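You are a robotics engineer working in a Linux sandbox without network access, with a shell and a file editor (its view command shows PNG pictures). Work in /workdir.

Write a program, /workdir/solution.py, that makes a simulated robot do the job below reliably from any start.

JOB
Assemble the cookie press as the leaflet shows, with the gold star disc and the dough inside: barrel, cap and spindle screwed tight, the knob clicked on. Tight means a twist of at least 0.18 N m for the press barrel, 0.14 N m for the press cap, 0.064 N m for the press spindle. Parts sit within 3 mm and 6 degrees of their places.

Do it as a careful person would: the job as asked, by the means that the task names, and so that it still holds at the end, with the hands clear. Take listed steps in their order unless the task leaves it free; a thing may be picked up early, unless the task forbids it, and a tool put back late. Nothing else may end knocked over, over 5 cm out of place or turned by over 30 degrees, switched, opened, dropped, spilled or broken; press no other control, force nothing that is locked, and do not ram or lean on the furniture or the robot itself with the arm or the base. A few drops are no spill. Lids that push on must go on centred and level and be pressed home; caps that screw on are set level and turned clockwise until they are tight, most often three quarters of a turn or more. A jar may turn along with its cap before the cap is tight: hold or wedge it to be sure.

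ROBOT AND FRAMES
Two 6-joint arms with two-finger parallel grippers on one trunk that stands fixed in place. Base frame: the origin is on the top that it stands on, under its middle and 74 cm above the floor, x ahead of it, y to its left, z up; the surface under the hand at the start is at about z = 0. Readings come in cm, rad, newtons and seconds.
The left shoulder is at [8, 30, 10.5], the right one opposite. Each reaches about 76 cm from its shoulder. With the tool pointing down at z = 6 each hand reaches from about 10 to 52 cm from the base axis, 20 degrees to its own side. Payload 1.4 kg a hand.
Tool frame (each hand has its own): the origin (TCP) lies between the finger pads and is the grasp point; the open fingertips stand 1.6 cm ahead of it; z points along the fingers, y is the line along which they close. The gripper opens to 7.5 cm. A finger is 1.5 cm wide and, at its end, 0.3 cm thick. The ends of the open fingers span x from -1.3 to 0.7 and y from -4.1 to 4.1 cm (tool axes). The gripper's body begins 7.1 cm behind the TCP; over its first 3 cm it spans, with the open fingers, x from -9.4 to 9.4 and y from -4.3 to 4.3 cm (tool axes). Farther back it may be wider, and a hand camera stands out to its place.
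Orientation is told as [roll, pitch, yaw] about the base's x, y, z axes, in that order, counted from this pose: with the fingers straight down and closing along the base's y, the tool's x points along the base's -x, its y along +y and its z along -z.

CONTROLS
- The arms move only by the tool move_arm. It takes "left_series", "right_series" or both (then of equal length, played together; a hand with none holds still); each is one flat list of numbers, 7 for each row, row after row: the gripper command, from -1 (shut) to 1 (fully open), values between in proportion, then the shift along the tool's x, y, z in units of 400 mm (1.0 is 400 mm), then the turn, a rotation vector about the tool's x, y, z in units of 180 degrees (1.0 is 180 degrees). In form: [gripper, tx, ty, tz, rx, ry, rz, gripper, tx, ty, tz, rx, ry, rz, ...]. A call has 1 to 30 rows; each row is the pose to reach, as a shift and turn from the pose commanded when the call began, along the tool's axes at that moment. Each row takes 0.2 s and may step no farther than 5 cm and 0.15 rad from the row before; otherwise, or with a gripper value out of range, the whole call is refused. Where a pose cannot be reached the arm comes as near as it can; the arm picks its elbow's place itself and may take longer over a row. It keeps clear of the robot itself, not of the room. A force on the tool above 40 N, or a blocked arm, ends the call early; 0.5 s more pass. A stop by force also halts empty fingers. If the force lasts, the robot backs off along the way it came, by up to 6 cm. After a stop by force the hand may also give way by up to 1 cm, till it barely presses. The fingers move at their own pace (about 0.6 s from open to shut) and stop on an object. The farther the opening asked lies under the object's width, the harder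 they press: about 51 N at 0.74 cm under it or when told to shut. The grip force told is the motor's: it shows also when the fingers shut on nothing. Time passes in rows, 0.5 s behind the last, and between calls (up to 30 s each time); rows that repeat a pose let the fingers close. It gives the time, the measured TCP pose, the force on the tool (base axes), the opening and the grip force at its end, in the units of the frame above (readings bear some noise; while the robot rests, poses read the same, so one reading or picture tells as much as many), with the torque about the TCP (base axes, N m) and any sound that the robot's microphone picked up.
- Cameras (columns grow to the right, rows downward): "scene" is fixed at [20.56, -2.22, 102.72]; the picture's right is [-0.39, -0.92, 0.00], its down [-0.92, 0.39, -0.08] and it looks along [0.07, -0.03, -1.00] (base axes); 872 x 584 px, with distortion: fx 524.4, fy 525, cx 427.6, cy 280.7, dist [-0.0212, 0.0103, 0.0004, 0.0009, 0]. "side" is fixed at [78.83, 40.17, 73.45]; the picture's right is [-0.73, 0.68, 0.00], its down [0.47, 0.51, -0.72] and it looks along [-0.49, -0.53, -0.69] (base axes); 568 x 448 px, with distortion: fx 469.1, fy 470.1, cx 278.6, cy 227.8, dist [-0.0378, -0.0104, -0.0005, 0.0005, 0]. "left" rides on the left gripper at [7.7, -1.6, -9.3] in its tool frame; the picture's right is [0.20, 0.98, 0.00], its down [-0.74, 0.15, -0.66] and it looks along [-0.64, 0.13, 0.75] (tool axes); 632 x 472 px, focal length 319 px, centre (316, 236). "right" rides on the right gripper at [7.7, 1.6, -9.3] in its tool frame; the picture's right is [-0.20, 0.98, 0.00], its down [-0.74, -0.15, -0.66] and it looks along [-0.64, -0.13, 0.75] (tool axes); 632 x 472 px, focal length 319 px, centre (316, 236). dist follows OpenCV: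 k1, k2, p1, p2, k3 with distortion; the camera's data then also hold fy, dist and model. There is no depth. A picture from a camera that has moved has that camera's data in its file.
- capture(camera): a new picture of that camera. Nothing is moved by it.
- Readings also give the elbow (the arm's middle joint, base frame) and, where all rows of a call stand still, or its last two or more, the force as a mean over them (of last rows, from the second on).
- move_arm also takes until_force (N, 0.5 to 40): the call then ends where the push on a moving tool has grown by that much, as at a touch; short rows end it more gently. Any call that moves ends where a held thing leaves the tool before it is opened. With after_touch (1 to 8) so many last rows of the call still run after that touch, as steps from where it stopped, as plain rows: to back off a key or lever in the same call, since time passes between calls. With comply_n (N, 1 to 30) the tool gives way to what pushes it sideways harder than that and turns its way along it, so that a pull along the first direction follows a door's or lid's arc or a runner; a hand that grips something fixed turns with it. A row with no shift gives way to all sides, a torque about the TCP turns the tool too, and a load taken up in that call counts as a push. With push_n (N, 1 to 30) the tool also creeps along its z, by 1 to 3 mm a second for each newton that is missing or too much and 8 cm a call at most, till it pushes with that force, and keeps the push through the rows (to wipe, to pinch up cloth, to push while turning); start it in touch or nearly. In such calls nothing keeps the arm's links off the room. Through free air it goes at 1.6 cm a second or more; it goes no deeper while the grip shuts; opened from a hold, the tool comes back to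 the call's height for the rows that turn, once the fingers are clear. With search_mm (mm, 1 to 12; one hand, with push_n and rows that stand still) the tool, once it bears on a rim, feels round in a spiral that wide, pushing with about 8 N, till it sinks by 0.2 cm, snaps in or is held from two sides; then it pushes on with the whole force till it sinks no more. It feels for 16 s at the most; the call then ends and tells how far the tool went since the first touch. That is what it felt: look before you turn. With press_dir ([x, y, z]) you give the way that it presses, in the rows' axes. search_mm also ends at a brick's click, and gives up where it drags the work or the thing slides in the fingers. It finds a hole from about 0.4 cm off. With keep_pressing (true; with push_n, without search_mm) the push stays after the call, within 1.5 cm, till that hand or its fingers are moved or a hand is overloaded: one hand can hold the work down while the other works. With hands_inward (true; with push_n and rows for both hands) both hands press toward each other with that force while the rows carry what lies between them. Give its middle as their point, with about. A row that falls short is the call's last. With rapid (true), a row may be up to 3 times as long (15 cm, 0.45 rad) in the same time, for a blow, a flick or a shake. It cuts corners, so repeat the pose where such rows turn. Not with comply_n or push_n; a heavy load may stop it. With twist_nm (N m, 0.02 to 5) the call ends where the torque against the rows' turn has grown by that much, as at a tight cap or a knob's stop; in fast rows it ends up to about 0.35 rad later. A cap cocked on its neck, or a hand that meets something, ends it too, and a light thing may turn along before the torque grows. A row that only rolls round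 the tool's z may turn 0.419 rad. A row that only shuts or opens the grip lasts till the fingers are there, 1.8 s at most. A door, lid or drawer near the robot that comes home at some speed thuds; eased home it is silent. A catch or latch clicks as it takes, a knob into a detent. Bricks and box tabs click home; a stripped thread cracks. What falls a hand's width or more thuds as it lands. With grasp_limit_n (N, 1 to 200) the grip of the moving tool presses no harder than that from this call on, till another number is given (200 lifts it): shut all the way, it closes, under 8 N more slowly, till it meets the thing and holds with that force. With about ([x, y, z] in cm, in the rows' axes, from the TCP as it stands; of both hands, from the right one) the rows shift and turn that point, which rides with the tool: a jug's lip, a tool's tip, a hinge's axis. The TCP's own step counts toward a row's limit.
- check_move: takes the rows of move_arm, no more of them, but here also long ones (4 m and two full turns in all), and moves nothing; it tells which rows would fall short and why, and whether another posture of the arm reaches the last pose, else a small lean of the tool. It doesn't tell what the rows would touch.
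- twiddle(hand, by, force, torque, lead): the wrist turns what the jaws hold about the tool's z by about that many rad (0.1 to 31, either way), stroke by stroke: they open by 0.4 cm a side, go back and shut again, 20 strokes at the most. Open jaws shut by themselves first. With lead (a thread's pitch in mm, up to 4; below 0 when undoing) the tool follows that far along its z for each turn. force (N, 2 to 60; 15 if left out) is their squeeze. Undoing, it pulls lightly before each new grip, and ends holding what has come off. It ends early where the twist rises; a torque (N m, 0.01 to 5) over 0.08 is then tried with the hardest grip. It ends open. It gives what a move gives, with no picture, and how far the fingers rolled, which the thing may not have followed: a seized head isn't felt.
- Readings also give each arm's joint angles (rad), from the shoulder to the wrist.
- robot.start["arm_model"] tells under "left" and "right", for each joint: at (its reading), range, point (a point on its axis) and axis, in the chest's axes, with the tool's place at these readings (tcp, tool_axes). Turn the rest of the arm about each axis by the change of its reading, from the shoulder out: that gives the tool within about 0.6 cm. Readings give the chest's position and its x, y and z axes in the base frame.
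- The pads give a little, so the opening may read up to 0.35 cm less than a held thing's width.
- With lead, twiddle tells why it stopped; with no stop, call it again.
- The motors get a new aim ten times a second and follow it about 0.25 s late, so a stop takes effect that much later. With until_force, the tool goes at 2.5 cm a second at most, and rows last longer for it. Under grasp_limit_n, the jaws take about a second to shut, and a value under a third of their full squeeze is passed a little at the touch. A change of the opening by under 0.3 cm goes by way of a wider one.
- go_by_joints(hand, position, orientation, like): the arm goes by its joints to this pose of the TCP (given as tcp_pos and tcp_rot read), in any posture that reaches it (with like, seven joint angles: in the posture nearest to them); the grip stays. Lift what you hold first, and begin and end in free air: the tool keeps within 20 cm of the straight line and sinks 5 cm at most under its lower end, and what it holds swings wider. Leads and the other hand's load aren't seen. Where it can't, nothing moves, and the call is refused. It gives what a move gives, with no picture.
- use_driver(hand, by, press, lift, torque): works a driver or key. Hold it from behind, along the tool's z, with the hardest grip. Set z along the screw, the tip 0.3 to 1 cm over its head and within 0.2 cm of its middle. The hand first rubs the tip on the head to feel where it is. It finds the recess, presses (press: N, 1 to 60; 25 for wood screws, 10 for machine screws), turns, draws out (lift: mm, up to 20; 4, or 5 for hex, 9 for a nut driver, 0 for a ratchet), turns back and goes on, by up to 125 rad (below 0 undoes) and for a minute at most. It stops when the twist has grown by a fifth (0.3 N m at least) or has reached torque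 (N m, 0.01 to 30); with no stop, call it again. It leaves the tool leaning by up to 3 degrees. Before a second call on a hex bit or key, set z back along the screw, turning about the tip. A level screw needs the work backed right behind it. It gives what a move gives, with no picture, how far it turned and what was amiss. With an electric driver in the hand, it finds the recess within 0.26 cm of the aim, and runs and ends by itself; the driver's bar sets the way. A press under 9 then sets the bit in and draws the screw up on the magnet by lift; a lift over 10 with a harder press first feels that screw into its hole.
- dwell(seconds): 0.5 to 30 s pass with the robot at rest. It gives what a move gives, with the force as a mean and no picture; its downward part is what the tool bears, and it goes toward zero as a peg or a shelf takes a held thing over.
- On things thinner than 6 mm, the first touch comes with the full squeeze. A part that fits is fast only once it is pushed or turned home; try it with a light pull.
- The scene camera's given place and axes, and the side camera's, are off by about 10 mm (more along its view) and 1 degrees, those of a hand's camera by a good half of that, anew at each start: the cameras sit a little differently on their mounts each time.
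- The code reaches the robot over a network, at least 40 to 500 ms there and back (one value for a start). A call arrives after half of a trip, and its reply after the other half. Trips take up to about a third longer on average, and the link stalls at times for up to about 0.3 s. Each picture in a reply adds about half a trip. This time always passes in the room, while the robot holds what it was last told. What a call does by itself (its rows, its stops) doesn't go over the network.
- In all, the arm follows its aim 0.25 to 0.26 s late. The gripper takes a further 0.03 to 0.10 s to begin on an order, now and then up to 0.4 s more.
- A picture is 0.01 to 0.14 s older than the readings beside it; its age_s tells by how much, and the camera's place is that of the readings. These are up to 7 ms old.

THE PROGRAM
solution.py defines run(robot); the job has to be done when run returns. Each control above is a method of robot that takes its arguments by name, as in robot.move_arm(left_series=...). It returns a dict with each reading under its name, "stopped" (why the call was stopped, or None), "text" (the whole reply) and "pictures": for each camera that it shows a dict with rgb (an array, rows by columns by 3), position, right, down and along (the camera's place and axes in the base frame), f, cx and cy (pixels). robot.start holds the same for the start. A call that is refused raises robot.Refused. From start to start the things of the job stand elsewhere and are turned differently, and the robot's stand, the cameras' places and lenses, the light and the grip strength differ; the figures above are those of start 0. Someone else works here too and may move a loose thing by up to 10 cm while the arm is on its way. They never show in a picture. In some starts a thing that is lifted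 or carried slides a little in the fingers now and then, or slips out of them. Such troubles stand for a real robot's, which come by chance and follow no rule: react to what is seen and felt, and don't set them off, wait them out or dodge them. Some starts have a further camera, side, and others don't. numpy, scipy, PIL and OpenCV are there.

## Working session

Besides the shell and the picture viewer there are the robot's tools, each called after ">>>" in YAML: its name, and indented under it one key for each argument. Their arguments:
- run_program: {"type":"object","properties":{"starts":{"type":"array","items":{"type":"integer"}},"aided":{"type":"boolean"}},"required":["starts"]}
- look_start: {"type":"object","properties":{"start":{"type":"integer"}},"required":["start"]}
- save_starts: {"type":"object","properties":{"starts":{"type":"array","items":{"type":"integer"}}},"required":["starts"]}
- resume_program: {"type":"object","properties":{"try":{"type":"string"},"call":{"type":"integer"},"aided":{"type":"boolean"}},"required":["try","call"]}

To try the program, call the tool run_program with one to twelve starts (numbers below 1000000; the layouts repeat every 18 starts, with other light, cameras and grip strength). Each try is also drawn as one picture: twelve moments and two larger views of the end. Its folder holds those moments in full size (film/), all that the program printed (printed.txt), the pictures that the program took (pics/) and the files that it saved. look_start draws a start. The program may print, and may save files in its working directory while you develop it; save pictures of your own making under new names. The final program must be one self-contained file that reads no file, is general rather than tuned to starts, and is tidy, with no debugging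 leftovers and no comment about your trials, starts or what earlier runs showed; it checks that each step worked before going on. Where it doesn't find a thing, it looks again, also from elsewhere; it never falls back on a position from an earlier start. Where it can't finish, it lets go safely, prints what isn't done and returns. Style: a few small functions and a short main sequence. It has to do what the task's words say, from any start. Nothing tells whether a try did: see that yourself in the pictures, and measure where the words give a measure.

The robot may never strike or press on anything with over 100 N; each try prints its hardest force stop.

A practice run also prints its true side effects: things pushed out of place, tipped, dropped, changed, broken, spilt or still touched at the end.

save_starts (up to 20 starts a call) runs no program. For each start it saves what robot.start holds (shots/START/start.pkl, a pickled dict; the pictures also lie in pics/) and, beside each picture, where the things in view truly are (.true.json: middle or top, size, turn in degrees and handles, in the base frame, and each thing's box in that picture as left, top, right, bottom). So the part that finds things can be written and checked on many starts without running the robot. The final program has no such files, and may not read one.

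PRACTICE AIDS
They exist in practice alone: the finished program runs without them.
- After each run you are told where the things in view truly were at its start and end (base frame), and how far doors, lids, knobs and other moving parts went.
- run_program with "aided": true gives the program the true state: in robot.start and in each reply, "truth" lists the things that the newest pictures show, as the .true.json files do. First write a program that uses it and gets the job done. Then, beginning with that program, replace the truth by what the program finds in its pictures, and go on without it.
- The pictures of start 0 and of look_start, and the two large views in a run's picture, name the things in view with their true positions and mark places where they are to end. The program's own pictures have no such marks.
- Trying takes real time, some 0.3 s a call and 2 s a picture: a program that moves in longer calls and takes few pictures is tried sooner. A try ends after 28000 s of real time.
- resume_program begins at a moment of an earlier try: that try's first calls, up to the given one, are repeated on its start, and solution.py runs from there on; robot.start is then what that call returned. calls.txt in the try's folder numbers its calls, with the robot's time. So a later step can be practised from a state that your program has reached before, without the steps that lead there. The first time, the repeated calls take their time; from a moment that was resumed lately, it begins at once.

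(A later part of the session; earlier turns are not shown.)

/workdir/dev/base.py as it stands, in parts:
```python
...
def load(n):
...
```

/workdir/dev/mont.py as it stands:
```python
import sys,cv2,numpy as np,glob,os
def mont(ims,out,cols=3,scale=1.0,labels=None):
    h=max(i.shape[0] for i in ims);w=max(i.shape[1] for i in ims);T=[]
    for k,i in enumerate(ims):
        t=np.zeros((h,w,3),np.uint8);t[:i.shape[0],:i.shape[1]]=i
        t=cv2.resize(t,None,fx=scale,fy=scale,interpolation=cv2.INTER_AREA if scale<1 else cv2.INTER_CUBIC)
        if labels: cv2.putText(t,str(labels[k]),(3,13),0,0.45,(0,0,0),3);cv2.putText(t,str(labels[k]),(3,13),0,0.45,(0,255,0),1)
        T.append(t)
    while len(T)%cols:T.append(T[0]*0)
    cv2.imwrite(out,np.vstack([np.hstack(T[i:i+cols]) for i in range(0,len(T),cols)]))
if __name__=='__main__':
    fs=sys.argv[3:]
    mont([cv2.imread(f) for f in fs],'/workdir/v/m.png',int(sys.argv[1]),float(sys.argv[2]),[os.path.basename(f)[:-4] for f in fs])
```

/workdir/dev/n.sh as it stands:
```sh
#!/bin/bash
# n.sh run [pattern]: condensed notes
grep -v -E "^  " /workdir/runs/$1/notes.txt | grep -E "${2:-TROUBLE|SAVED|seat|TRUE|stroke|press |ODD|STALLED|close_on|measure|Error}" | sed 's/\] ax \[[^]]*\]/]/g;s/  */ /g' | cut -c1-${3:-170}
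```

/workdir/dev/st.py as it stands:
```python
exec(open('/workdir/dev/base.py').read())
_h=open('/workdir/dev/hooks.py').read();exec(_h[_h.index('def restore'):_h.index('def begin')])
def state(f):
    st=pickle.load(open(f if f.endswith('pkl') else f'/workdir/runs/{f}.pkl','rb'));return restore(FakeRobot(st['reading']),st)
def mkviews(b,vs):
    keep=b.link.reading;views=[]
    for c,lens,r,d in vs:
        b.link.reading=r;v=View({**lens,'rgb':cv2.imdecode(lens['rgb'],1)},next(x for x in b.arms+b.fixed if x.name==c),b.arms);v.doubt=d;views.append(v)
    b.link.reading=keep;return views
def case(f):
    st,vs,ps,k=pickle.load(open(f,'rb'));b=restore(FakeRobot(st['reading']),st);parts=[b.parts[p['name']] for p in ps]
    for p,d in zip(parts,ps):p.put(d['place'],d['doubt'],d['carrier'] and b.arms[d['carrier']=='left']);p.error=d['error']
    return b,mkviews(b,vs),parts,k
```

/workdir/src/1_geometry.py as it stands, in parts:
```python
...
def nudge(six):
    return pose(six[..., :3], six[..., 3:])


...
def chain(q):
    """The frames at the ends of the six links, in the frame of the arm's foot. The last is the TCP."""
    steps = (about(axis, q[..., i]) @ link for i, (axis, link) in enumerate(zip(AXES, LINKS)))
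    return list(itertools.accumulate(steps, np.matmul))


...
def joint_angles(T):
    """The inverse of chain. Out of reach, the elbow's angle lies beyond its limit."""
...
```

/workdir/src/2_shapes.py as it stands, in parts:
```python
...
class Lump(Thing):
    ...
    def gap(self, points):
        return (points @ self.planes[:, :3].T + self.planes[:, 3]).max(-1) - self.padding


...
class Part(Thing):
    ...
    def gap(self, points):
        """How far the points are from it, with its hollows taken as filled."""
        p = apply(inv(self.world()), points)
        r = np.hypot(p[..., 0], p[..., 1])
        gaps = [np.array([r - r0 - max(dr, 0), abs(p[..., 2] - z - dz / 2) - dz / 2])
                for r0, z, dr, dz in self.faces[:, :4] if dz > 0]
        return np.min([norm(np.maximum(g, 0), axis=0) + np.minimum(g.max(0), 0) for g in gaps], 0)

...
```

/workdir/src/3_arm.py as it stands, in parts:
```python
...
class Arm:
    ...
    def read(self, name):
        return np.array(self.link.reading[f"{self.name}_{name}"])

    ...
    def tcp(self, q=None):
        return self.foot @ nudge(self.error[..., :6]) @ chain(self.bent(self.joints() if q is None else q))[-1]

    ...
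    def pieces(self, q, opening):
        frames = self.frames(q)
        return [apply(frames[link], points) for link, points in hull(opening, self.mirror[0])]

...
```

>>> run_program:
  starts: [29,30,32,33,34,19,31,27]
  aided: true

```text
start 29: the program ran to its end; ended at 2171 s after 1128 calls; force stops 0; side effects: none; picture: runs/040_start29/film.png
truly, at the start (base frame, cm): press foot ring middle [27.7, -10.6, 1.7], turned -115.0 degrees; star disc middle [35.5, 13.2, 2.8], turned -90.0 degrees; sealing ring middle [43.5, 11.7, 2.8], turned -90.0 degrees; dough roll middle [48.9, -16.7, 5.2], turned -31.0 degrees; press piston middle [29.1, -20.9, 1.6], turned -71.0 degrees; press barrel middle [48.4, 21.0, 6.7], turned 9.0 degrees; press cap middle [44.2, -27.9, 2.7], turned -19.0 degrees; press spindle middle [28.5, -2.0, 4.3], turned -103.0 degrees; press knob middle [47.1, -37.3, 2.6], turned 81.0 degrees; slit disc middle [35.5, 21.2, 2.8], turned -90.0 degrees; cookie press board middle [48.0, -1.8, 2.1], turned -90.0 degrees; leaflet middle [76.2, -3.9, 13.3], turned -88.0 degrees
truly, at the end (base frame, cm): press foot ring middle [15.2, -3.1, 1.7], turned 3.0 degrees; press barrel middle [15.2, -3.1, 7.5], turned -134.0 degrees; press cap middle [15.2, -3.1, 13.3], turned 1.0 degrees; press spindle middle [15.2, -3.1, 17.3], turned -101.0 degrees; press knob middle [15.2, -3.1, 21.9], turned -88.0 degrees; slit disc middle [35.5, 21.2, 2.8], turned -90.0 degrees
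left: []
took 3310 cpu 214 MB 466

start 30: the program ran to its end; ended at 2269 s after 1167 calls; force stops 0; side effects: none; picture: runs/040_start30/film.png
truly, at the start (base frame, cm): press foot ring middle [31.5, -12.6, 2.9], turned -97.0 degrees; star disc middle [30.5, 13.2, 2.8], turned -90.0 degrees; sealing ring middle [38.5, 11.7, 2.8], turned -90.0 degrees; dough roll middle [28.5, 4.0, 5.2], turned -5.0 degrees; press piston middle [37.4, 4.6, 2.8], turned -34.0 degrees; press barrel middle [46.9, 21.9, 6.7], turned 60.0 degrees; press cap middle [44.8, -9.9, 2.7], turned -81.0 degrees; press spindle middle [26.4, -37.0, 1.8], turned 109.0 degrees; press knob middle [21.9, -19.8, 1.4], turned -119.0 degrees; slit disc middle [30.5, 21.2, 2.8], turned -90.0 degrees; cookie press board middle [43.0, -1.8, 2.1], turned -90.0 degrees; leaflet middle [71.2, -4.7, 13.3], turned -93.0 degrees
truly, at the end (base frame, cm): press foot ring middle [18.2, -5.7, 1.7], turned -134.0 degrees; press barrel middle [18.2, -5.7, 7.5], turned -21.0 degrees; press cap middle [18.2, -5.7, 13.3], turned -39.0 degrees; press spindle middle [18.2, -5.7, 17.3], turned 58.0 degrees; press knob middle [18.2, -5.7, 21.9], turned -82.0 degrees; slit disc middle [30.5, 21.2, 2.8], turned -90.0 degrees; cookie press board middle [43.0, -1.8, 2.1], turned -90.0 degrees
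At the spindle: I don't see the spindle in the press.
left: []
took 3350 cpu 222 MB 470

start 32: the program ran to its end; ended at 1973 s after 1033 calls; force stops 0; side effects: none; picture: runs/040_start32/film.png
truly, at the start (base frame, cm): press foot ring middle [34.3, -6.3, 2.9], turned -158.0 degrees; star disc middle [30.5, 13.2, 2.8], turned -90.0 degrees; sealing ring middle [38.5, 11.7, 2.8], turned -90.0 degrees; dough roll middle [37.0, 2.4, 5.2], turned -167.0 degrees; press piston middle [22.6, -30.9, 1.6], turned 127.0 degrees; press barrel middle [21.2, -1.2, 5.5], turned -59.0 degrees; press cap middle [30.8, -21.3, 2.7], turned -38.0 degrees; press spindle middle [20.7, 6.8, 4.3], turned -152.0 degrees; press knob middle [44.6, -5.0, 2.6], turned -81.0 degrees; slit disc middle [30.5, 21.2, 2.8], turned -90.0 degrees; cookie press board middle [43.0, -1.8, 2.1], turned -90.0 degrees; leaflet middle [71.3, -2.4, 13.3], turned -90.0 degrees
truly, at the end (base frame, cm): press foot ring middle [32.3, -10.1, 2.9], turned -138.0 degrees; press barrel middle [32.3, -10.1, 8.7], turned -174.0 degrees; press cap middle [32.3, -10.1, 14.5], turned -121.0 degrees; press spindle middle [32.3, -10.1, 18.5], turned 150.0 degrees; press knob middle [32.3, -10.1, 23.1], turned -121.0 degrees; slit disc middle [30.5, 21.2, 2.8], turned -90.0 degrees; cookie press board middle [43.0, -1.8, 2.1], turned -90.0 degrees
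left: []
took 3253 cpu 208 MB 488

start 33: the program ran to its end; ended at 2087 s after 1081 calls; force stops 0; side effects: none; picture: runs/040_start33/film.png
truly, at the start (base frame, cm): press foot ring middle [21.0, -17.0, 1.7], turned 45.0 degrees; star disc middle [30.5, 13.2, 2.8], turned -90.0 degrees; sealing ring middle [38.5, 11.7, 2.8], turned -90.0 degrees; dough roll middle [48.5, 12.8, 5.2], turned 100.0 degrees; press piston middle [28.2, -5.7, 2.8], turned 41.0 degrees; press barrel middle [46.3, 22.7, 6.7], turned 7.0 degrees; press cap middle [45.7, -32.9, 2.7], turned 106.0 degrees; press spindle middle [43.4, -10.2, 2.1], turned -44.0 degrees; press knob middle [37.6, -2.7, 2.6], turned -51.0 degrees; slit disc middle [30.5, 21.2, 2.8], turned -90.0 degrees; cookie press board middle [43.0, -1.8, 2.1], turned -90.0 degrees; leaflet middle [71.0, -2.8, 13.3], turned -90.0 degrees
truly, at the end (base frame, cm): press foot ring middle [18.2, 8.6, 1.7], turned 113.0 degrees; press barrel middle [18.2, 8.6, 7.5], turned -82.0 degrees; press cap middle [18.2, 8.6, 13.3], turned -141.0 degrees; press spindle middle [18.2, 8.6, 17.3], turned -159.0 degrees; press knob middle [18.2, 8.6, 21.9], turned -27.0 degrees; slit disc middle [30.5, 21.2, 2.8], turned -90.0 degrees
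At the disc: I don't see the disc at the press.
left: []
took 3181 cpu 208 MB 467

start 34: the program ran to its end; ended at 2195 s after 1061 calls; force stops 0; side effects: none; picture: runs/040_start34/film.png
truly, at the start (base frame, cm): press foot ring middle [48.7, 26.6, 2.9], turned -63.0 degrees; star disc middle [35.5, 13.2, 2.8], turned -90.0 degrees; sealing ring middle [43.5, 11.7, 2.8], turned -90.0 degrees; dough roll middle [51.6, 15.4, 5.2], turned -124.0 degrees; press piston middle [46.4, -37.7, 2.8], turned -29.0 degrees; press barrel middle [48.6, 0.5, 6.7], turned -99.0 degrees; press cap middle [35.3, -36.2, 2.7], turned -128.0 degrees; press spindle middle [44.2, -9.1, 2.1], turned 122.0 degrees; press knob middle [32.7, -10.6, 2.6], turned -53.0 degrees; slit disc middle [35.5, 21.2, 2.8], turned -90.0 degrees; cookie press board middle [48.0, -1.8, 2.1], turned -90.0 degrees; leaflet middle [76.0, -5.8, 13.3], turned -91.0 degrees
truly, at the end (base frame, cm): press foot ring middle [19.8, -1.3, 1.7], turned 131.0 degrees; press barrel middle [19.8, -1.3, 7.5], turned -125.0 degrees; press cap middle [19.8, -1.3, 13.3], turned -73.0 degrees; press spindle middle [19.8, -1.3, 17.3], turned 175.0 degrees; press knob middle [19.8, -1.3, 21.9], turned 41.0 degrees; slit disc middle [35.5, 21.2, 2.8], turned -90.0 degrees
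left: []
took 3342 cpu 214 MB 467

start 19: the program ran to its end; ended at 2265 s after 1147 calls; force stops 0; side effects: none; picture: runs/040_start19/film.png
truly, at the start (base frame, cm): press foot ring middle [20.1, -8.6, 2.5], turned -56.0 degrees; star disc middle [25.7, 13.6, 2.8], turned -91.0 degrees; sealing ring middle [33.7, 12.0, 2.8], turned -91.0 degrees; dough roll middle [23.8, 2.8, 5.2], turned -5.0 degrees; press piston middle [43.6, -19.7, 2.8], turned 30.0 degrees; press barrel middle [43.9, 18.0, 6.7], turned 14.0 degrees; press cap middle [16.6, -22.6, 1.5], turned 95.0 degrees; press spindle middle [27.2, -36.2, 2.1], turned -48.0 degrees; press knob middle [40.0, 3.1, 2.6], turned 178.0 degrees; slit disc middle [25.8, 21.6, 2.8], turned -91.0 degrees; cookie press board middle [37.9, -1.6, 2.1], turned -91.0 degrees; leaflet middle [66.0, -2.8, 13.3], turned -90.0 degrees
truly, at the end (base frame, cm): press foot ring middle [16.4, -26.7, 3.7], turned 53.0 degrees; star disc middle [16.1, -26.5, 3.9], turned -129.0 degrees; press barrel middle [21.0, -30.2, 3.9], turned -129.0 degrees; press cap middle [25.6, -33.8, 4.1], turned 52.0 degrees; press spindle middle [30.0, -37.2, 4.3], turned -125.0 degrees; press knob middle [40.0, 3.1, 2.6], turned 178.0 degrees; slit disc middle [25.8, 21.6, 2.8], turned -91.0 degrees; cookie press board middle [37.9, -1.6, 2.1], turned -91.0 degrees
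At the cap: the right arm was stopped: out of reach.
At the cap: the cap is not where I saw it.
At the cap: the right arm was stopped: stopped in row 7 (right hand): the held thing left the tool; the commanded pose is now the measured one.
At the cap: the right arm was stopped: stopped in row 7 (right hand): the held thing left the tool; the commanded pose is now the measured one.
At the spindle: the foot is not where I saw it.
At the spindle: the foot is not where I saw it.
At the spindle: the foot is not where I saw it.
At the spindle: I can't find the foot ring.
At the spindle: I can't find the foot ring.
At the spindle: I can't find the foot ring.
At the spindle: I can't find the foot ring.
left: ['spindle', 'knob']
took 3506 cpu 728 MB 467

start 31: the program ran to its end; ended at 2299 s after 1255 calls; force stops 0; side effects: none; picture: runs/040_start31/film.png
truly, at the start (base frame, cm): press foot ring middle [41.1, 2.6, 2.9], turned -97.0 degrees; star disc middle [25.5, 13.2, 2.8], turned -90.0 degrees; sealing ring middle [33.5, 11.7, 2.8], turned -90.0 degrees; dough roll middle [16.3, 0.1, 1.8], turned -89.0 degrees; press piston middle [41.6, -10.8, 2.8], turned 178.0 degrees; press barrel middle [33.5, -7.1, 6.7], turned -137.0 degrees; press cap middle [15.8, -20.9, 1.5], turned -88.0 degrees; press spindle middle [34.5, -18.4, 2.1], turned 100.0 degrees; press knob middle [28.0, -37.5, 2.6], turned 180.0 degrees; slit disc middle [25.5, 21.2, 2.8], turned -90.0 degrees; cookie press board middle [38.0, -1.8, 2.1], turned -90.0 degrees; leaflet middle [65.6, -3.7, 13.3], turned -89.0 degrees
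truly, at the end (base frame, cm): press foot ring middle [29.1, 2.7, 2.9], turned 25.0 degrees; press barrel middle [29.1, 2.7, 8.7], turned 158.0 degrees; press cap middle [29.1, 2.7, 14.5], turned -16.0 degrees; press spindle middle [29.1, 2.7, 18.5], turned -168.0 degrees; press knob middle [29.1, 2.7, 23.1], turned -39.0 degrees; slit disc middle [25.5, 21.2, 2.8], turned -90.0 degrees; cookie press board middle [38.0, -1.8, 2.1], turned -90.0 degrees
At the disc: the left arm was stopped: stopped in row 7 (left hand): the held thing left the tool; the commanded pose is now the measured one.
At the piston: the piston is not where I saw it.
At the spindle: the spindle does not go in.
left: []
took 3619 cpu 261 MB 486

start 27: the program ran to its end; ended at 2184 s after 1151 calls; force stops 0; side effects: none; picture: runs/040_start27/film.png
truly, at the start (base frame, cm): press foot ring middle [33.5, -33.6, 2.9], turned -163.0 degrees; star disc middle [29.8, 13.7, 2.8], turned -90.0 degrees; sealing ring middle [37.8, 12.2, 2.8], turned -90.0 degrees; dough roll middle [44.4, 11.8, 5.2], turned -102.0 degrees; press piston middle [27.5, -12.3, 2.8], turned -126.0 degrees; press barrel middle [48.3, -2.9, 6.7], turned -46.0 degrees; press cap middle [45.2, -18.7, 2.7], turned -106.0 degrees; press spindle middle [22.9, -31.1, 4.3], turned 134.0 degrees; press knob middle [36.3, -14.2, 2.6], turned -22.0 degrees; slit disc middle [29.8, 21.7, 2.8], turned -90.0 degrees; cookie press board middle [42.2, -1.3, 2.1], turned -90.0 degrees; leaflet middle [70.1, -4.5, 13.3], turned -90.0 degrees
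truly, at the end (base frame, cm): press foot ring middle [20.2, 2.4, 1.7], turned 152.0 degrees; press barrel middle [20.2, 2.4, 7.5], turned -9.0 degrees; press cap middle [20.2, 2.4, 13.3], turned -119.0 degrees; press spindle middle [20.2, 2.4, 17.3], turned 131.0 degrees; press knob middle [20.2, 2.4, 21.9], turned 49.0 degrees; slit disc middle [29.8, 21.7, 2.8], turned -90.0 degrees
left: []
took 3385 cpu 219 MB 488
```

```bash
cd /workdir; dev/n.sh 040_start19 "TROUBLE|SAVED|seat|TRUE|stroke|ODD|close_on|measure|seek|plan|refit" 230 | awk '/SAVED cap0/{p=1} p' | head -130
```

```text
[522 1702s] SAVED cap0
[522 1704s] plan cap goal 0 of 13 2.86
[522 1704s] close_on cap right 2.86 lean -30.00 h 1 [ 17.38 -22.01 1.52]
[527 1715s] refit 1.08 cap [-0.17 -0.26 0.07]
[529 1717s] ODD {'right hand out of reach, approached as far as the arm can': "row 4 (row 4: the arm would meet the robot's body; short by 0.6 cm and 0.017 rad)"}
[529 1717s] TROUBLE cap the right arm was stopped: out of reach
[538 1730s] SAVED cap1
[538 1732s] plan cap goal 0 of 13 3.47
[538 1732s] close_on cap right 3.47 lean -30.00 h 1 [ 17.21 -22.27 1.6 ]
[543 1741s] refit -0.11 cap [ 0. -0. -0.]
[543 1741s] TROUBLE cap the cap is not where I saw it
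[551 1751s] refit -0.20 cap [-0. -0. -0.]
[565 1785s] seek cap 1.50 [ 14.79 -16.34 1.51] [0. 0. 1.]
[566 1790s] SAVED cap2
[566 1792s] plan cap goal 0 of 13 3.21
[566 1792s] close_on cap right 3.21 lean -30.00 h 2.50 [ 14.79 -16.34 1.51]
[570 1797s] refit 1.23 cap [-0.34 -0.02 0.05]
[579 1817s] refit 1.13 cap [ 0.45 -0.02 0.28]
[580 1820s] ODD {'stopped': 'stopped in row 7 (right hand): the held thing left the tool; the commanded pose is now the measured one'}
[580 1820s] TROUBLE cap the right arm was stopped: stopped in row 7 (right hand): the held thing left the tool; the commanded pose is now the measured one
[588 1826s] refit -0.15 cap [-0.01 0. -0. ]
[602 1855s] seek cap 1.30 [ 17.76 -16.67 1.51] [0. 0. 1.]
[603 1861s] SAVED cap3
[603 1863s] plan cap goal 0 of 13 3.55
[603 1863s] close_on cap right 3.55 lean 15.00 h 1 [ 17.76 -16.67 1.51]
[607 1868s] refit 1.21 cap [-0.1 -0.14 0.03]
[616 1884s] refit 1.05 cap [ 0.01 -0.02 -0.05]
[617 1889s] ODD {'stopped': 'stopped in row 7 (right hand): the held thing left the tool; the commanded pose is now the measured one'}
[617 1889s] TROUBLE cap the right arm was stopped: stopped in row 7 (right hand): the held thing left the tool; the commanded pose is now the measured one
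[625 1898s] refit -0.09 cap [ 0.01 -0.01 0. ]
[639 1926s] seek cap 1.32 [ 20.17 -14.57 2.24] [-0.25 0.02 0.97]
[640 1932s] SAVED cap4
[640 1934s] plan cap goal 0 of 13 4.45
[640 1934s] close_on cap left 4.45 lean 25.00 h 1 [ 20.17 -14.57 2.24]
[645 1942s] refit 1.19 cap [-0.25 -0.01 -0.07]
[653 1955s] refit 0.89 cap [ 0.14 0.02 -0.02]
[659 1976s] refit 0.64 cap [ 0.02 -0.03 -0.06] foot [-0.09 0.12 -0.03]
[659 1976s] measure [ 0.11 14.72 0.01]
[660 1977s] TRUE foot [27.7, -10.7, 2.9] t0 y-163; cap [27.7, -10.6, 17.4] t1 y157;
[667 1997s] refit 0.81 cap [-0.03 0. 0.03] foot [ 0.01 -0.05 -0.04]
[667 1997s] measure [ 0.08 13.37 0. ]
[668 1999s] TRUE foot [27.8, -10.6, 2.9] t0 y-163; cap [27.7, -10.6, 16.0] t1 y157;
[672 2009s] refit 0.85 cap [0.01 0. 0. ] foot [ 0.03 0.02 -0.03]
[672 2009s] measure [ 0.08 13.46 0. ]
[673 2010s] TRUE foot [27.8, -10.6, 2.9] t0 y-163; cap [27.7, -10.7, 16.1] t1 y157;
[678 2020s] refit 0.76 cap [-0.01 -0. -0. ] foot [ 0.03 0.04 -0.04]
[678 2020s] measure [ 0.01 12.8 0.01]
[679 2022s] TRUE foot [27.8, -10.6, 2.9] t0 y-163; cap [27.8, -10.6, 15.4] t0 y157;
[690 2035s] refit 1.13 foot [ 0.1 -0.08 0.03]
[690 2035s] seat cap [ 0.02 12.81 0.01] [0.93 1.05 1.26]
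[691 2037s] TRUE foot [27.8, -10.6, 2.9] t0 y-163; cap [27.8, -10.6, 15.4] t0 y157;
[692 2037s] SAVED cap_on
[692 2038s] close_on foot right -13.75 lean 10.00 h 1 [ 28.57 -10. 9.07]
[696 2042s] refit 0.96 foot [-0.17 0.13 0.04]
[705 2050s] refit 0.88 foot [ 0.05 -0.09 -0. ]
[710 2064s] stroke 0.05 F [-1.2 -2.1 8.5] off [-0.03 -0.03 -0.22] turned 2.43 w 5.78
[712 2067s] TRUE foot [27.8, -10.6, 2.9] t0 y-163; piston [27.8, -10.7, 12.6] t5 y9; cap [27.8, -10.6, 15.3] t0 y18;
[717 2072s] refit 0.97 foot [-0.07 0.04 0.01]
[722 2086s] stroke 0.06 F [ 1.7 -0.2 11.2] off [ 0.12 -0.12 -0.12] turned 2.42 w 5.83
[724 2088s] TRUE foot [27.8, -10.6, 2.9] t0 y-163; piston [27.8, -10.8, 12.6] t5 y9; cap [27.8, -10.6, 15.2] t0 y-120;
[729 2093s] refit 0.83 foot [-0.05 0.02 0.01]
[734 2109s] stroke 0.06 F [ 1.5 -2.1 10.9] off [ 0.15 -0.15 -0.13] turned 2.42 w 5.8
[736 2111s] TRUE foot [27.8, -10.6, 2.9] t0 y-164; piston [27.8, -10.8, 12.6] t5 y8; cap [27.8, -10.6, 15.1] t0 y100;
[741 2116s] refit 0.87 foot [-0.09 -0.17 -0.01]
[746 2135s] stroke 0.04 F [ 0.9 0.1 12.2] off [ 0.16 -0.15 -0.13] turned 2.42 w 5.73
[748 2138s] TRUE foot [27.7, -10.8, 2.9] t0 y-164; piston [27.7, -10.8, 12.6] t5 y8; cap [27.7, -10.8, 15.0] t0 y-39;
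[753 2143s] refit 0.90 foot [-0.05 -0.01 -0. ]
[759 2162s] stroke 0.05 F [-1.2 -1.9 10.2] off [ 0.22 -0.14 -0.25] turned 2.43 w 5.81
[761 2165s] TRUE foot [27.6, -10.8, 2.9] t0 y-164; piston [27.7, -10.8, 12.6] t5 y8; cap [27.7, -10.7, 14.8] t0 y-178;
[766 2170s] refit 0.88 foot [-0.01 0.04 -0. ]
[771 2189s] stroke -0.02 F [-1. -2.1 8. ] off [ 0.06 -0.05 -0.17] turned 2.42 w 5.76
[773 2192s] TRUE foot [27.7, -10.8, 2.9] t0 y-164; piston [27.7, -10.9, 12.6] t5 y8; cap [27.6, -10.7, 14.7] t0 y44;
[778 2199s] refit 0.89 foot [-0. 0.01 -0. ]
[783 2216s] stroke 0.06 F [ 1.1 -0.8 10.6] off [ 0.21 -0.08 -0.21] turned 2.25 w 5.81
[785 2218s] TRUE foot [27.6, -10.7, 2.9] t0 y-165; piston [27.7, -10.9, 12.6] t5 y8; cap [27.6, -10.7, 14.6] t0 y-86;
[796 2231s] refit 1.23 foot [ 0.19 -0.09 0.05]
[796 2231s] seat cap [ 0.02 12. 0.01] [1.2 1.15 1.26]
[797 2233s] TRUE foot [27.6, -10.7, 2.9] t0 y-165; cap [27.6, -10.7, 14.6] t0 y-86;
[798 2233s] SAVED cap_down
[798 2235s] close_on foot right 0 lean 20.00 h 1 [ 28.36 -10.11 8.7 ]
[802 2239s] refit 0.99 foot [-0.05 0.09 0.05]
[806 2247s] close_on foot left 3.13 lean 80.00 h 2.40 [ 29.81 -12.69 9.62]
[811 2259s] refit 1.46 foot [ 0.07 -0.34 -0.16]
[819 2279s] refit 0.78 foot [-0. -0.05 0.12]
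[825 2310s] stroke 0.07 F [-1.8 -1.9 -0.1] off [-0.11 0.05 -0.1 ] turned 1.01 w 5.77
[827 2313s] TRUE foot [28.2, -11.8, 4.1] t21 y-164; piston [29.9, -15.0, 13.1] t25 y8; cap [30.2, -15.5, 15.0] t21 y-144;
[831 2322s] refit 0.82 foot [ 0.07 -0.01 -0.03]
[837 2353s] stroke 0.25 F [-1.6 -1.3 0.5] off [-0.04 0.05 -0.09] turned 0.99 w 5.81
[839 2356s] TRUE foot [28.2, -11.8, 4.1] t21 y-164; piston [29.9, -15.0, 13.1] t25 y6; cap [30.2, -15.4, 14.9] t21 y162;
[843 2365s] refit 0.86 foot [ 0.01 0.03 -0.04]
[847 2381s] ODD {'stopped': 'stopped in row 9 (right hand): the torque grew by the amount asked; the commanded pose is now the measured one'}
[847 2381s] stroke 0.01 F [ 0.1 -0.2 0.7] off [ 0.04 -0.14 -0.07] turned 0.10 w 5.8
[849 2384s] TRUE foot [28.2, -11.8, 4.1] t21 y-164; piston [29.9, -15.0, 13.1] t26 y5; cap [30.2, -15.4, 14.9] t21 y157;
[865 2413s] SAVED spindle0
[865 2414s] plan spindle goal 0 of 8 7.43
[865 2414s] close_on spindle right 7.43 lean -80.00 h 3.80 [ 28.14 -35.75 2.22]
[869 2419s] refit 0.86 spindle [-2.51 1.26 -0.7 ]
[878 2445s] refit 0.71 spindle [-0.21 -0.02 -0.73]
[882 2456s] refit 0.68 spindle [-0.03 -0.02 0.02]
[888 2467s] refit 0.95 spindle [-0.37 -0.46 -0. ]
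[895 2479s] plan spindle goal 0 of 8 3.09
[895 2479s] close_on spindle left 3.09 lean 95.00 h 6.50 [15.04 2.14 1.04]
[899 2486s] refit 1.18 spindle [-0.07 0.27 -0.02]
[905 2495s] refit 0.74 spindle [-0.07 0.09 0.11]
[911 2512s] refit 0.61 spindle [-0.01 -0.01 0.06] foot [-0.07 -0.03 0.06]
[911 2512s] measure [ 0.7 15.3 0.05]
[912 2516s] TRUE foot [27.7, -11.1, 2.9] t0 y-165; spindle [27.5, -10.6, 20.6] t3 y45;
[919 2551s] refit 0.69 spindle [ 0.13 -0.01 -0.07] foot [-0.06 0.12 0.05]
[919 2551s] measure [ 0.04 14.77 0.01]
[920 2554s] TRUE foot [27.6, -11.0, 2.9] t0 y-165; spindle [27.7, -11.0, 20.1] t1 y45;
[925 2568s] refit 0.71 spindle [-0.01 0.01 0.02] foot [-0.03 0. 0.04]
[925 2568s] measure [ 0.01 14.76 0. ]
[926 2572s] TRUE foot [27.6, -11.0, 2.9] t0 y-165; spindle [27.7, -11.0, 20.1] t0 y45;
[936 2584s] refit 1.16 foot [-0.02 0. 0.03]
[936 2584s] seat spindle [ 0.01 14.72 0. ] [0.84 0.44 1.15]
[937 2586s] TRUE foot [27.6, -11.0, 2.9] t0 y-165; spindle [27.6, -11.0, 20.1] t0 y45;
[938 2587s] SAVED spindle_on
[938 2587s] close_on foot left -5.75 lean 50.00 h 6.50 [ 28.3 -10.32 12.89]
[943 2596s] refit 0.27 foot [-0.16 -0.07 -0.04]
[943 2596s] TROUBLE spindle the foot is not where I saw it
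[965 2634s] seek foot 1.31 [ 28.29 -10.32 12.82] [-0. -0. 1.]
[966 2636s] SAVED spindle1
[967 2637s] SAVED spindle_on
[967 2637s] close_on foot left -5.75 lean 50.00 h 6.50 [ 28.32 -10.31 12.8 ]
[972 2646s] refit 0.30 foot [-0.06 -0.1 -0.01]
[972 2646s] TROUBLE spindle the foot is not where I saw it
[995 2686s] seek foot 1.14 [ 28.3 -10.32 12.81] [-0. -0. 1.]
[996 2688s] SAVED spindle2
[997 2689s] SAVED spindle_on
[997 2689s] close_on foot left -5.75 lean 50.00 h 6.50 [ 28.33 -10.32 12.8 ]
```

```bash
cd /workdir && dev/n.sh 040_start19 "TROUBLE|SAVED|seat|TRUE|stroke|ODD|close_on|measure|seek|plan|refit" 230 | awk '/SAVED spindle2/{p=1} p' | head -24; ls runs/040_start19 | grep fit_ | tail -8; python3 dev/mont.py 3 1.3 $(ls runs/040_start19/fit_0943* runs/040_start19/fit_0972* runs/040_start19/fit_100*)
```

```text
[996 2688s] SAVED spindle2
[997 2689s] SAVED spindle_on
[997 2689s] close_on foot left -5.75 lean 50.00 h 6.50 [ 28.33 -10.32 12.8 ]
[1002 2697s] refit -0.05 foot [ 0.01 -0.01 0. ]
[1002 2697s] TROUBLE spindle the foot is not where I saw it
[1010 2710s] refit -0.10 foot [ 0. -0. 0.]
[1024 2755s] seek foot 0.18 [ 18.74 -27.82 12.24] [0.06 0.1 0.99]
[1038 2807s] seek foot 0.12 [ 19.1 -27.56 12.8 ] [ 0. -0. 1.]
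[1038 2820s] seek foot 0.03 [ 31.98 -27.55 22.35] [ 0.04 0.12 -0.99]
[1038 2835s] seek foot 0.08 [ 17.45 -26.97 11.6 ] [0. 0. 1.]
[1038 2843s] seek foot 0.07 [61.08 10.86 10.72] [-0.45 -0.24 -0.86]
[1038 2846s] seek foot 0.06 [63.45 11.33 11.59] [-0. -0. -1.]
[1038 2852s] seek foot 0 [ 28.34 -10.32 12.8 ] [ 0. -0. 1.]
[1038 2859s] seek foot 0.13 [ 62.6 -13.4 3.08] [-0.62 -0.12 0.78]
[1038 2864s] seek foot 0.01 [61.75 -9.43 11.6 ] [0. 0. 1.]
[1038 2871s] seek foot 0.13 [ 14.74 -36.03 1.91] [0.11 0.16 0.98]
[1038 2882s] seek foot 0.11 [ 62.31 -18.05 2.55] [-0.12 -0.21 0.97]
[1039 2899s] SAVED spindle3
[1039 2899s] TROUBLE spindle I can't find the foot ring
[1046 2908s] refit -0.10 foot [ 0. -0. 0.]
[1060 2952s] seek foot 0.17 [ 18.47 -27.22 11.6 ] [ 0. -0. 1.]
[1074 2999s] seek foot 0.15 [ 17.8 -23.88 2.46] [-0.25 -0.5 0.83]
[1074 3013s] seek foot 0.02 [ 32.25 -27.68 22.41] [ 0.05 0.18 -0.98]
[1074 3032s] seek foot 0.09 [ 17.46 -26.91 11.6 ] [-0. -0. 1.]
fit_0905_spindle.jpg
fit_0911_spindle.jpg
fit_0919_spindle.jpg
fit_0925_spindle.jpg
fit_0936_foot.jpg
fit_0943_foot.jpg
fit_0972_foot.jpg
fit_1002_foot.jpg
```

View /workdir/v/m.png

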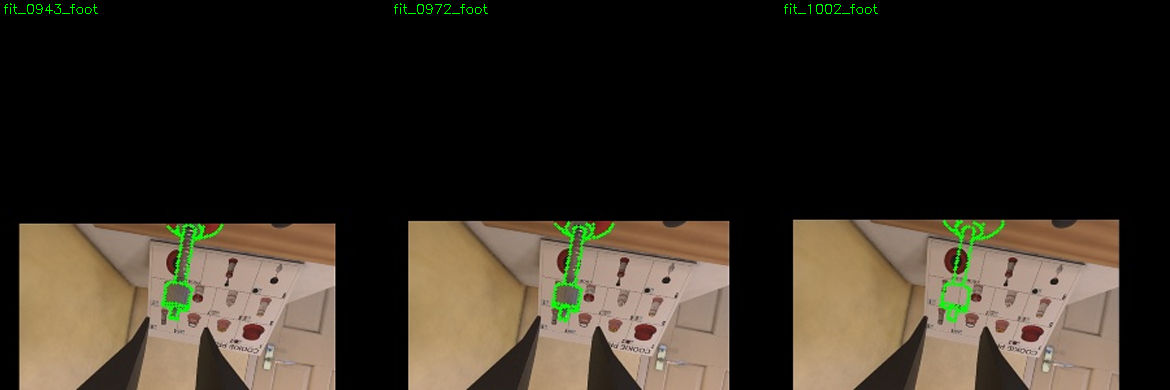

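```bash
cd /workdir && cat dev/tr.py; python3 dev/tr.py 040_start19 - 966 1003 | cut -c1-220; ls runs/040_start19/pics | tail -60 | head -30; grep -n -i -E "thud|heard" runs/040_start19/notes.txt | head
```

```text
"""tr.py run state from to : calibrated tcp per call"""
exec(open('/workdir/dev/st.py').read())
run=sys.argv[1];b=state(sorted(glob.glob(f'/workdir/runs/{run}/state_*.pkl'))[0] if sys.argv[2]=='-' else sys.argv[2])
for n,c,k,r in pickle.load(open(f'/workdir/runs/{run}/log.pkl','rb')):
    if int(sys.argv[3])<=n<=int(sys.argv[4]) and c!='dwell':
        b.link.reading=r;a=b.arms['left_series' in k or k.get('hand')=='left'];T=a.tcp()
        print(n,a.name[0],len(k.get(a.name+'_series',[]))//7,T[:3,3],T[:3,2],'q',a.joints(),'w',a.read('width'),'F',a.read('wrist_force'),'T',a.read('wrist_torque'),(r['stopped'] or '')[:70])
968 l 1 [20.96 31.18 28.39] [ 0.75  0.03 -0.66] q [ 0.03 -0.82 -0.03 -0.01 -0.02 -0.01] w 4.18 F [ 0.  -0.2  1. ] T [-0.02  0.08  0.01] 
969 l 12 [31.21 16.84 32.  ] [ 0.69 -0.04 -0.73] q [-0.65 -0.18 -0.52  0.03  0.36  0.5 ] w 4.18 F [-0.5  2.7 -3.2] T [-0.03 -0.02 -0.08] 
970 l 12 [24.32 -9.45 26.33] [ 0.75 -0.15 -0.64] q [-1.34  0.46 -1.01  0.09  0.74  1.03] w 4.18 F [ 1.3 -0.9  2.3] T [0.03 0.02 0.01] 
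974 l 12 [30.3  19.3  31.96] [ 0.68 -0.03 -0.73] q [-0.58 -0.25 -0.47  0.04  0.33  0.46] w 4.18 F [ 1.2 -1.5  2.6] T [-0.01  0.02  0.04] 
975 l 11 [21.16 31.08 28.61] [ 0.76  0.03 -0.65] q [-0.   -0.81 -0.03 -0.01  0.01  0.01] w 4.18 F [ 0.3 -1.3  0.7] T [0.02 0.05 0.11] 
976 r 3 [ 21.31 -29.48  28.68] [ 0.77 -0.02 -0.64] q [ 0.03 -0.8  -0.01 -0.02 -0.03 -0.02] w 7.5 F [0.4 0.1 1. ] T [ 0.01  0.03 -0.02] 
977 r 0 [ 21.3  -29.59  28.66] [ 0.77 -0.02 -0.64] q [ 0.01 -0.81 -0.01 -0.02 -0.01 -0.01] w 7.5 F [ 0.   2.1 -1.1] T [ 0.   -0.02 -0.06] 
978 l 0 [21.14 31.1  28.51] [ 0.75  0.04 -0.66] q [-0.01 -0.81 -0.03 -0.01  0.02  0.01] w 4.18 F [ 0.6 -1.3  1.6] T [0.01 0.06 0.  ] 
982 r 16 [43.08 -2.76 26.01] [ 0.33  0.26 -0.91] q [ 0.5   0.39 -0.86  0.08  0.1  -1.89] w 7.5 F [-5.1 -3.5 -5.1] T [-0.02 -0.05  0.02] 
985 r 16 [24.59 -3.9  19.65] [ 0.38  0.01 -0.92] q [ 0.99  0.12 -0.4   0.09 -0.28 -0.71] w 7.5 F [1.6 2.  2.2] T [ 0.04 -0.02  0.02] 
988 r 15 [ 21.28 -29.66  28.73] [ 0.77 -0.03 -0.63] q [ 0.   -0.81 -0.01 -0.02 -0.01 -0.01] w 7.5 F [0.1 1.1 1.6] T [-0.03  0.04 -0.06] 
989 l 16 [43.63  4.12 26.18] [ 0.33 -0.24 -0.91] q [-0.5   0.4  -0.92  0.09 -0.09  1.9 ] w 4.18 F [-0.3 -0.4  0. ] T [ 0.03 -0.04  0.02] 
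992 l 16 [25.41  6.04 20.07] [ 0.38  0.02 -0.92] q [-0.99  0.11 -0.42  0.09  0.29  0.7 ] w 4.18 F [ 0.8 -1.1  1.4] T [-0.04  0.04  0.03] 
995 l 14 [21.27 31.05 28.33] [ 0.76  0.03 -0.65] q [-0.01 -0.82 -0.02 -0.02  0.02  0.02] w 4.18 F [ 0.8 -1.9  1.4] T [-0.02  0.01  0.04] 
998 l 1 [21.26 31.07 28.3 ] [ 0.76  0.03 -0.65] q [-0.01 -0.82 -0.01 -0.03  0.02  0.02] w 4.18 F [ 0.2 -1.8  0.9] T [0.   0.03 0.03] 
999 l 11 [26.32 11.66 43.48] [ 0.9  -0.32 -0.31] q [-0.93 -0.49 -0.41 -0.3   0.53  1.23] w 4.18 F [ 1.1  1.  -0.1] T [ 0.11  0.07 -0.08] 
1000 l 11 [24.21 -9.43 26.37] [ 0.76 -0.15 -0.64] q [-1.35  0.45 -1.    0.08  0.74  1.05] w 4.18 F [-0.1  5.2 -3.8] T [-0.06  0.03 -0.01] 
887_scene.json
887_scene.png
901_scene.json
901_scene.png
902_side.json
902_side.png
907_right.json
907_right.png
916_right.json
916_right.png
920_right.json
920_right.png
926_right.json
926_right.png
932_scene.json
932_scene.png
933_side.json
933_side.png
937_left.json
937_left.png
943_left.json
943_left.png
948_right.json
948_right.png
949_left.json
949_left.png
950_scene.json
950_scene.png
956_right.json
956_right.png
```

```bash
cd /workdir && cat dev/st.py; cat > dev/t20.py <<'E'
exec(open('/workdir/dev/st.py').read())
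b=state('/workdir/runs/040_start19/state_spindle2.pkl')
L={n:(c,k,r) for n,c,k,r in pickle.load(open('/workdir/runs/040_start19/log.pkl','rb'))}
a=b.arms[1];p=b.parts['foot'];aim=a.aim
for n in 999,1000:
    rows=np.reshape(L[n][1]['left_series'],(-1,7));q=joint_angles(chain(aim)[-1]@nudge(rows[:,1:]*np.repeat([40,np.pi],3)));aim=q[-1]
    for x in q:print(n,a.tcp(x)[:3,3],x,np.array([p.gap(pc).min() for pc in a.pieces(x,4.18)]).round(1))
E
python3 dev/t20.py; ls runs/040_start19/pics | grep -E "^(98|99|100)[0-9]?_.*png"
```

```text
exec(open('/workdir/dev/base.py').read())
_h=open('/workdir/dev/hooks.py').read();exec(_h[_h.index('def restore'):_h.index('def begin')])
def state(f):
    st=pickle.load(open(f if f.endswith('pkl') else f'/workdir/runs/{f}.pkl','rb'));return restore(FakeRobot(st['reading']),st)
def mkviews(b,vs):
    keep=b.link.reading;views=[]
    for c,lens,r,d in vs:
        b.link.reading=r;v=View({**lens,'rgb':cv2.imdecode(lens['rgb'],1)},next(x for x in b.arms+b.fixed if x.name==c),b.arms);v.doubt=d;views.append(v)
    b.link.reading=keep;return views
def case(f):
    st,vs,ps,k=pickle.load(open(f,'rb'));b=restore(FakeRobot(st['reading']),st);parts=[b.parts[p['name']] for p in ps]
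    for p,d in zip(parts,ps):p.put(d['place'],d['doubt'],d['carrier'] and b.arms[d['carrier']=='left']);p.error=d['error']
    return b,mkviews(b,vs),parts,k
999 [21.27 31.14 28.6 ] [-0.01 -0.82 -0.02 -0.03  0.03  0.02] [42.1 41.8 42.9 38.4 43.5 38.1 38.3 41.1 42.4 46.7 37.8]
999 [22.43 29.94 29.94] [-0.1  -0.79 -0.06 -0.06  0.08  0.14] [40.4 40.9 41.8 37.3 42.3 37.1 37.3 40.4 42.  46.9 37.7]
999 [23.54 28.52 31.32] [-0.19 -0.76 -0.1  -0.09  0.13  0.26] [38.7 39.3 40.3 36.  40.9 36.  36.3 39.6 41.6 47.  37.5]
999 [24.56 26.89 32.74] [-0.29 -0.72 -0.14 -0.12  0.18  0.38] [36.7 37.3 38.8 34.6 39.4 34.7 35.3 38.9 41.2 47.  37.5]
999 [25.45 25.07 34.21] [-0.38 -0.69 -0.18 -0.14  0.23  0.51] [34.7 35.2 37.1 33.2 37.8 33.5 34.4 38.2 40.7 47.  37.5]
999 [26.17 23.08 35.74] [-0.47 -0.65 -0.22 -0.17  0.28  0.63] [32.9 33.3 35.3 31.9 36.2 32.4 33.6 37.6 40.2 47.  37.5]
999 [26.7  20.94 37.32] [-0.56 -0.62 -0.26 -0.2   0.33  0.75] [31.3 31.7 33.6 30.7 34.5 31.4 33.  37.1 39.8 46.9 37.6]
999 [27.01 18.68 38.94] [-0.65 -0.59 -0.3  -0.23  0.38  0.87] [30.  30.4 31.8 29.7 32.9 30.6 32.7 36.7 39.3 46.8 37.7]
999 [27.08 16.35 40.61] [-0.74 -0.55 -0.34 -0.26  0.43  1.  ] [29.3 29.7 30.2 29.  31.4 30.  32.5 36.4 39.  46.8 37.9]
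999 [26.89 13.99 42.32] [-0.84 -0.52 -0.38 -0.29  0.48  1.12] [29.1 29.6 28.9 28.4 30.2 29.7 32.7 36.4 38.7 46.7 38.1]
999 [26.42 11.62 44.07] [-0.93 -0.48 -0.42 -0.31  0.53  1.24] [29.1 29.7 27.7 28.2 29.1 29.6 32.2 36.  38.5 46.7 38.4]
1000 [25.68  9.31 45.84] [-1.02 -0.45 -0.46 -0.34  0.58  1.36] [29.7 30.3 26.9 28.3 28.2 29.8 31.2 35.2 38.5 46.7 38.8]
1000 [26.26  7.06 44.4 ] [-1.05 -0.36 -0.52 -0.3   0.6   1.33] [27.5 28.2 24.4 25.6 25.9 27.  29.2 33.1 36.4 44.7 38.8]
1000 [26.68  4.84 42.83] [-1.09 -0.27 -0.58 -0.25  0.62  1.3 ] [25.3 26.2 21.9 22.7 23.5 24.3 27.1 30.9 34.2 42.5 38.8]
1000 [26.92  2.67 41.12] [-1.12 -0.17 -0.64 -0.21  0.63  1.26] [23.2 24.4 19.4 19.8 21.1 21.5 24.8 28.7 32.  40.1 38.5]
1000 [27.    0.57 39.28] [-1.15 -0.08 -0.69 -0.16  0.65  1.23] [21.2 22.7 16.8 16.9 18.6 18.7 22.4 26.3 29.6 37.7 38.3]
1000 [26.91 -1.44 37.33] [-1.18  0.01 -0.75 -0.12  0.67  1.2 ] [19.5 21.1 14.3 14.  16.1 15.9 20.  23.9 27.1 35.1 38. ]
1000 [26.68 -3.35 35.28] [-1.22  0.1  -0.81 -0.08  0.68  1.17] [18.  19.8 11.7 11.2 13.6 13.2 17.5 21.5 24.7 32.6 37.2]
1000 [26.29 -5.14 33.14] [-1.25  0.2  -0.86 -0.03  0.7   1.14] [16.7 18.7  9.2  8.4 11.2 10.5 15.3 19.2 22.4 30.  36.1]
1000 [25.77 -6.79 30.91] [-1.28  0.29 -0.92  0.01  0.72  1.1 ] [15.6 17.5  6.8  5.8  9.   8.2 13.3 17.2 20.1 27.4 33.9]
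1000 [25.12 -8.3  28.62] [-1.32  0.38 -0.98  0.06  0.73  1.07] [15.  16.3  4.7  3.7  7.   6.4 11.7 15.4 18.  24.9 31.5]
1000 [24.36 -9.64 26.26] [-1.35  0.47 -1.03  0.1   0.75  1.04] [14.8 15.2  2.9  3.   5.5  5.6 10.6 14.  16.3 22.6 28.9]
1002_left.png
981_left.png
988_scene.png
989_side.png
992_right.png
995_right.png
999_left.png
```

```bash
cd /workdir/runs/040_start19/pics && ls | grep png | sort -n | awk -F_ '$1>=975 && $1<=1020'; cd /workdir; python3 dev/mont.py 4 .55 $(for n in 981_left 988_scene 989_side 992_right 995_right 999_left 1002_left; do echo runs/040_start19/pics/$n.png; done)
```

```text
975_scene.png
981_left.png
988_scene.png
989_side.png
992_right.png
995_right.png
999_left.png
1002_left.png
1010_left.png
1018_scene.png
1019_side.png
```

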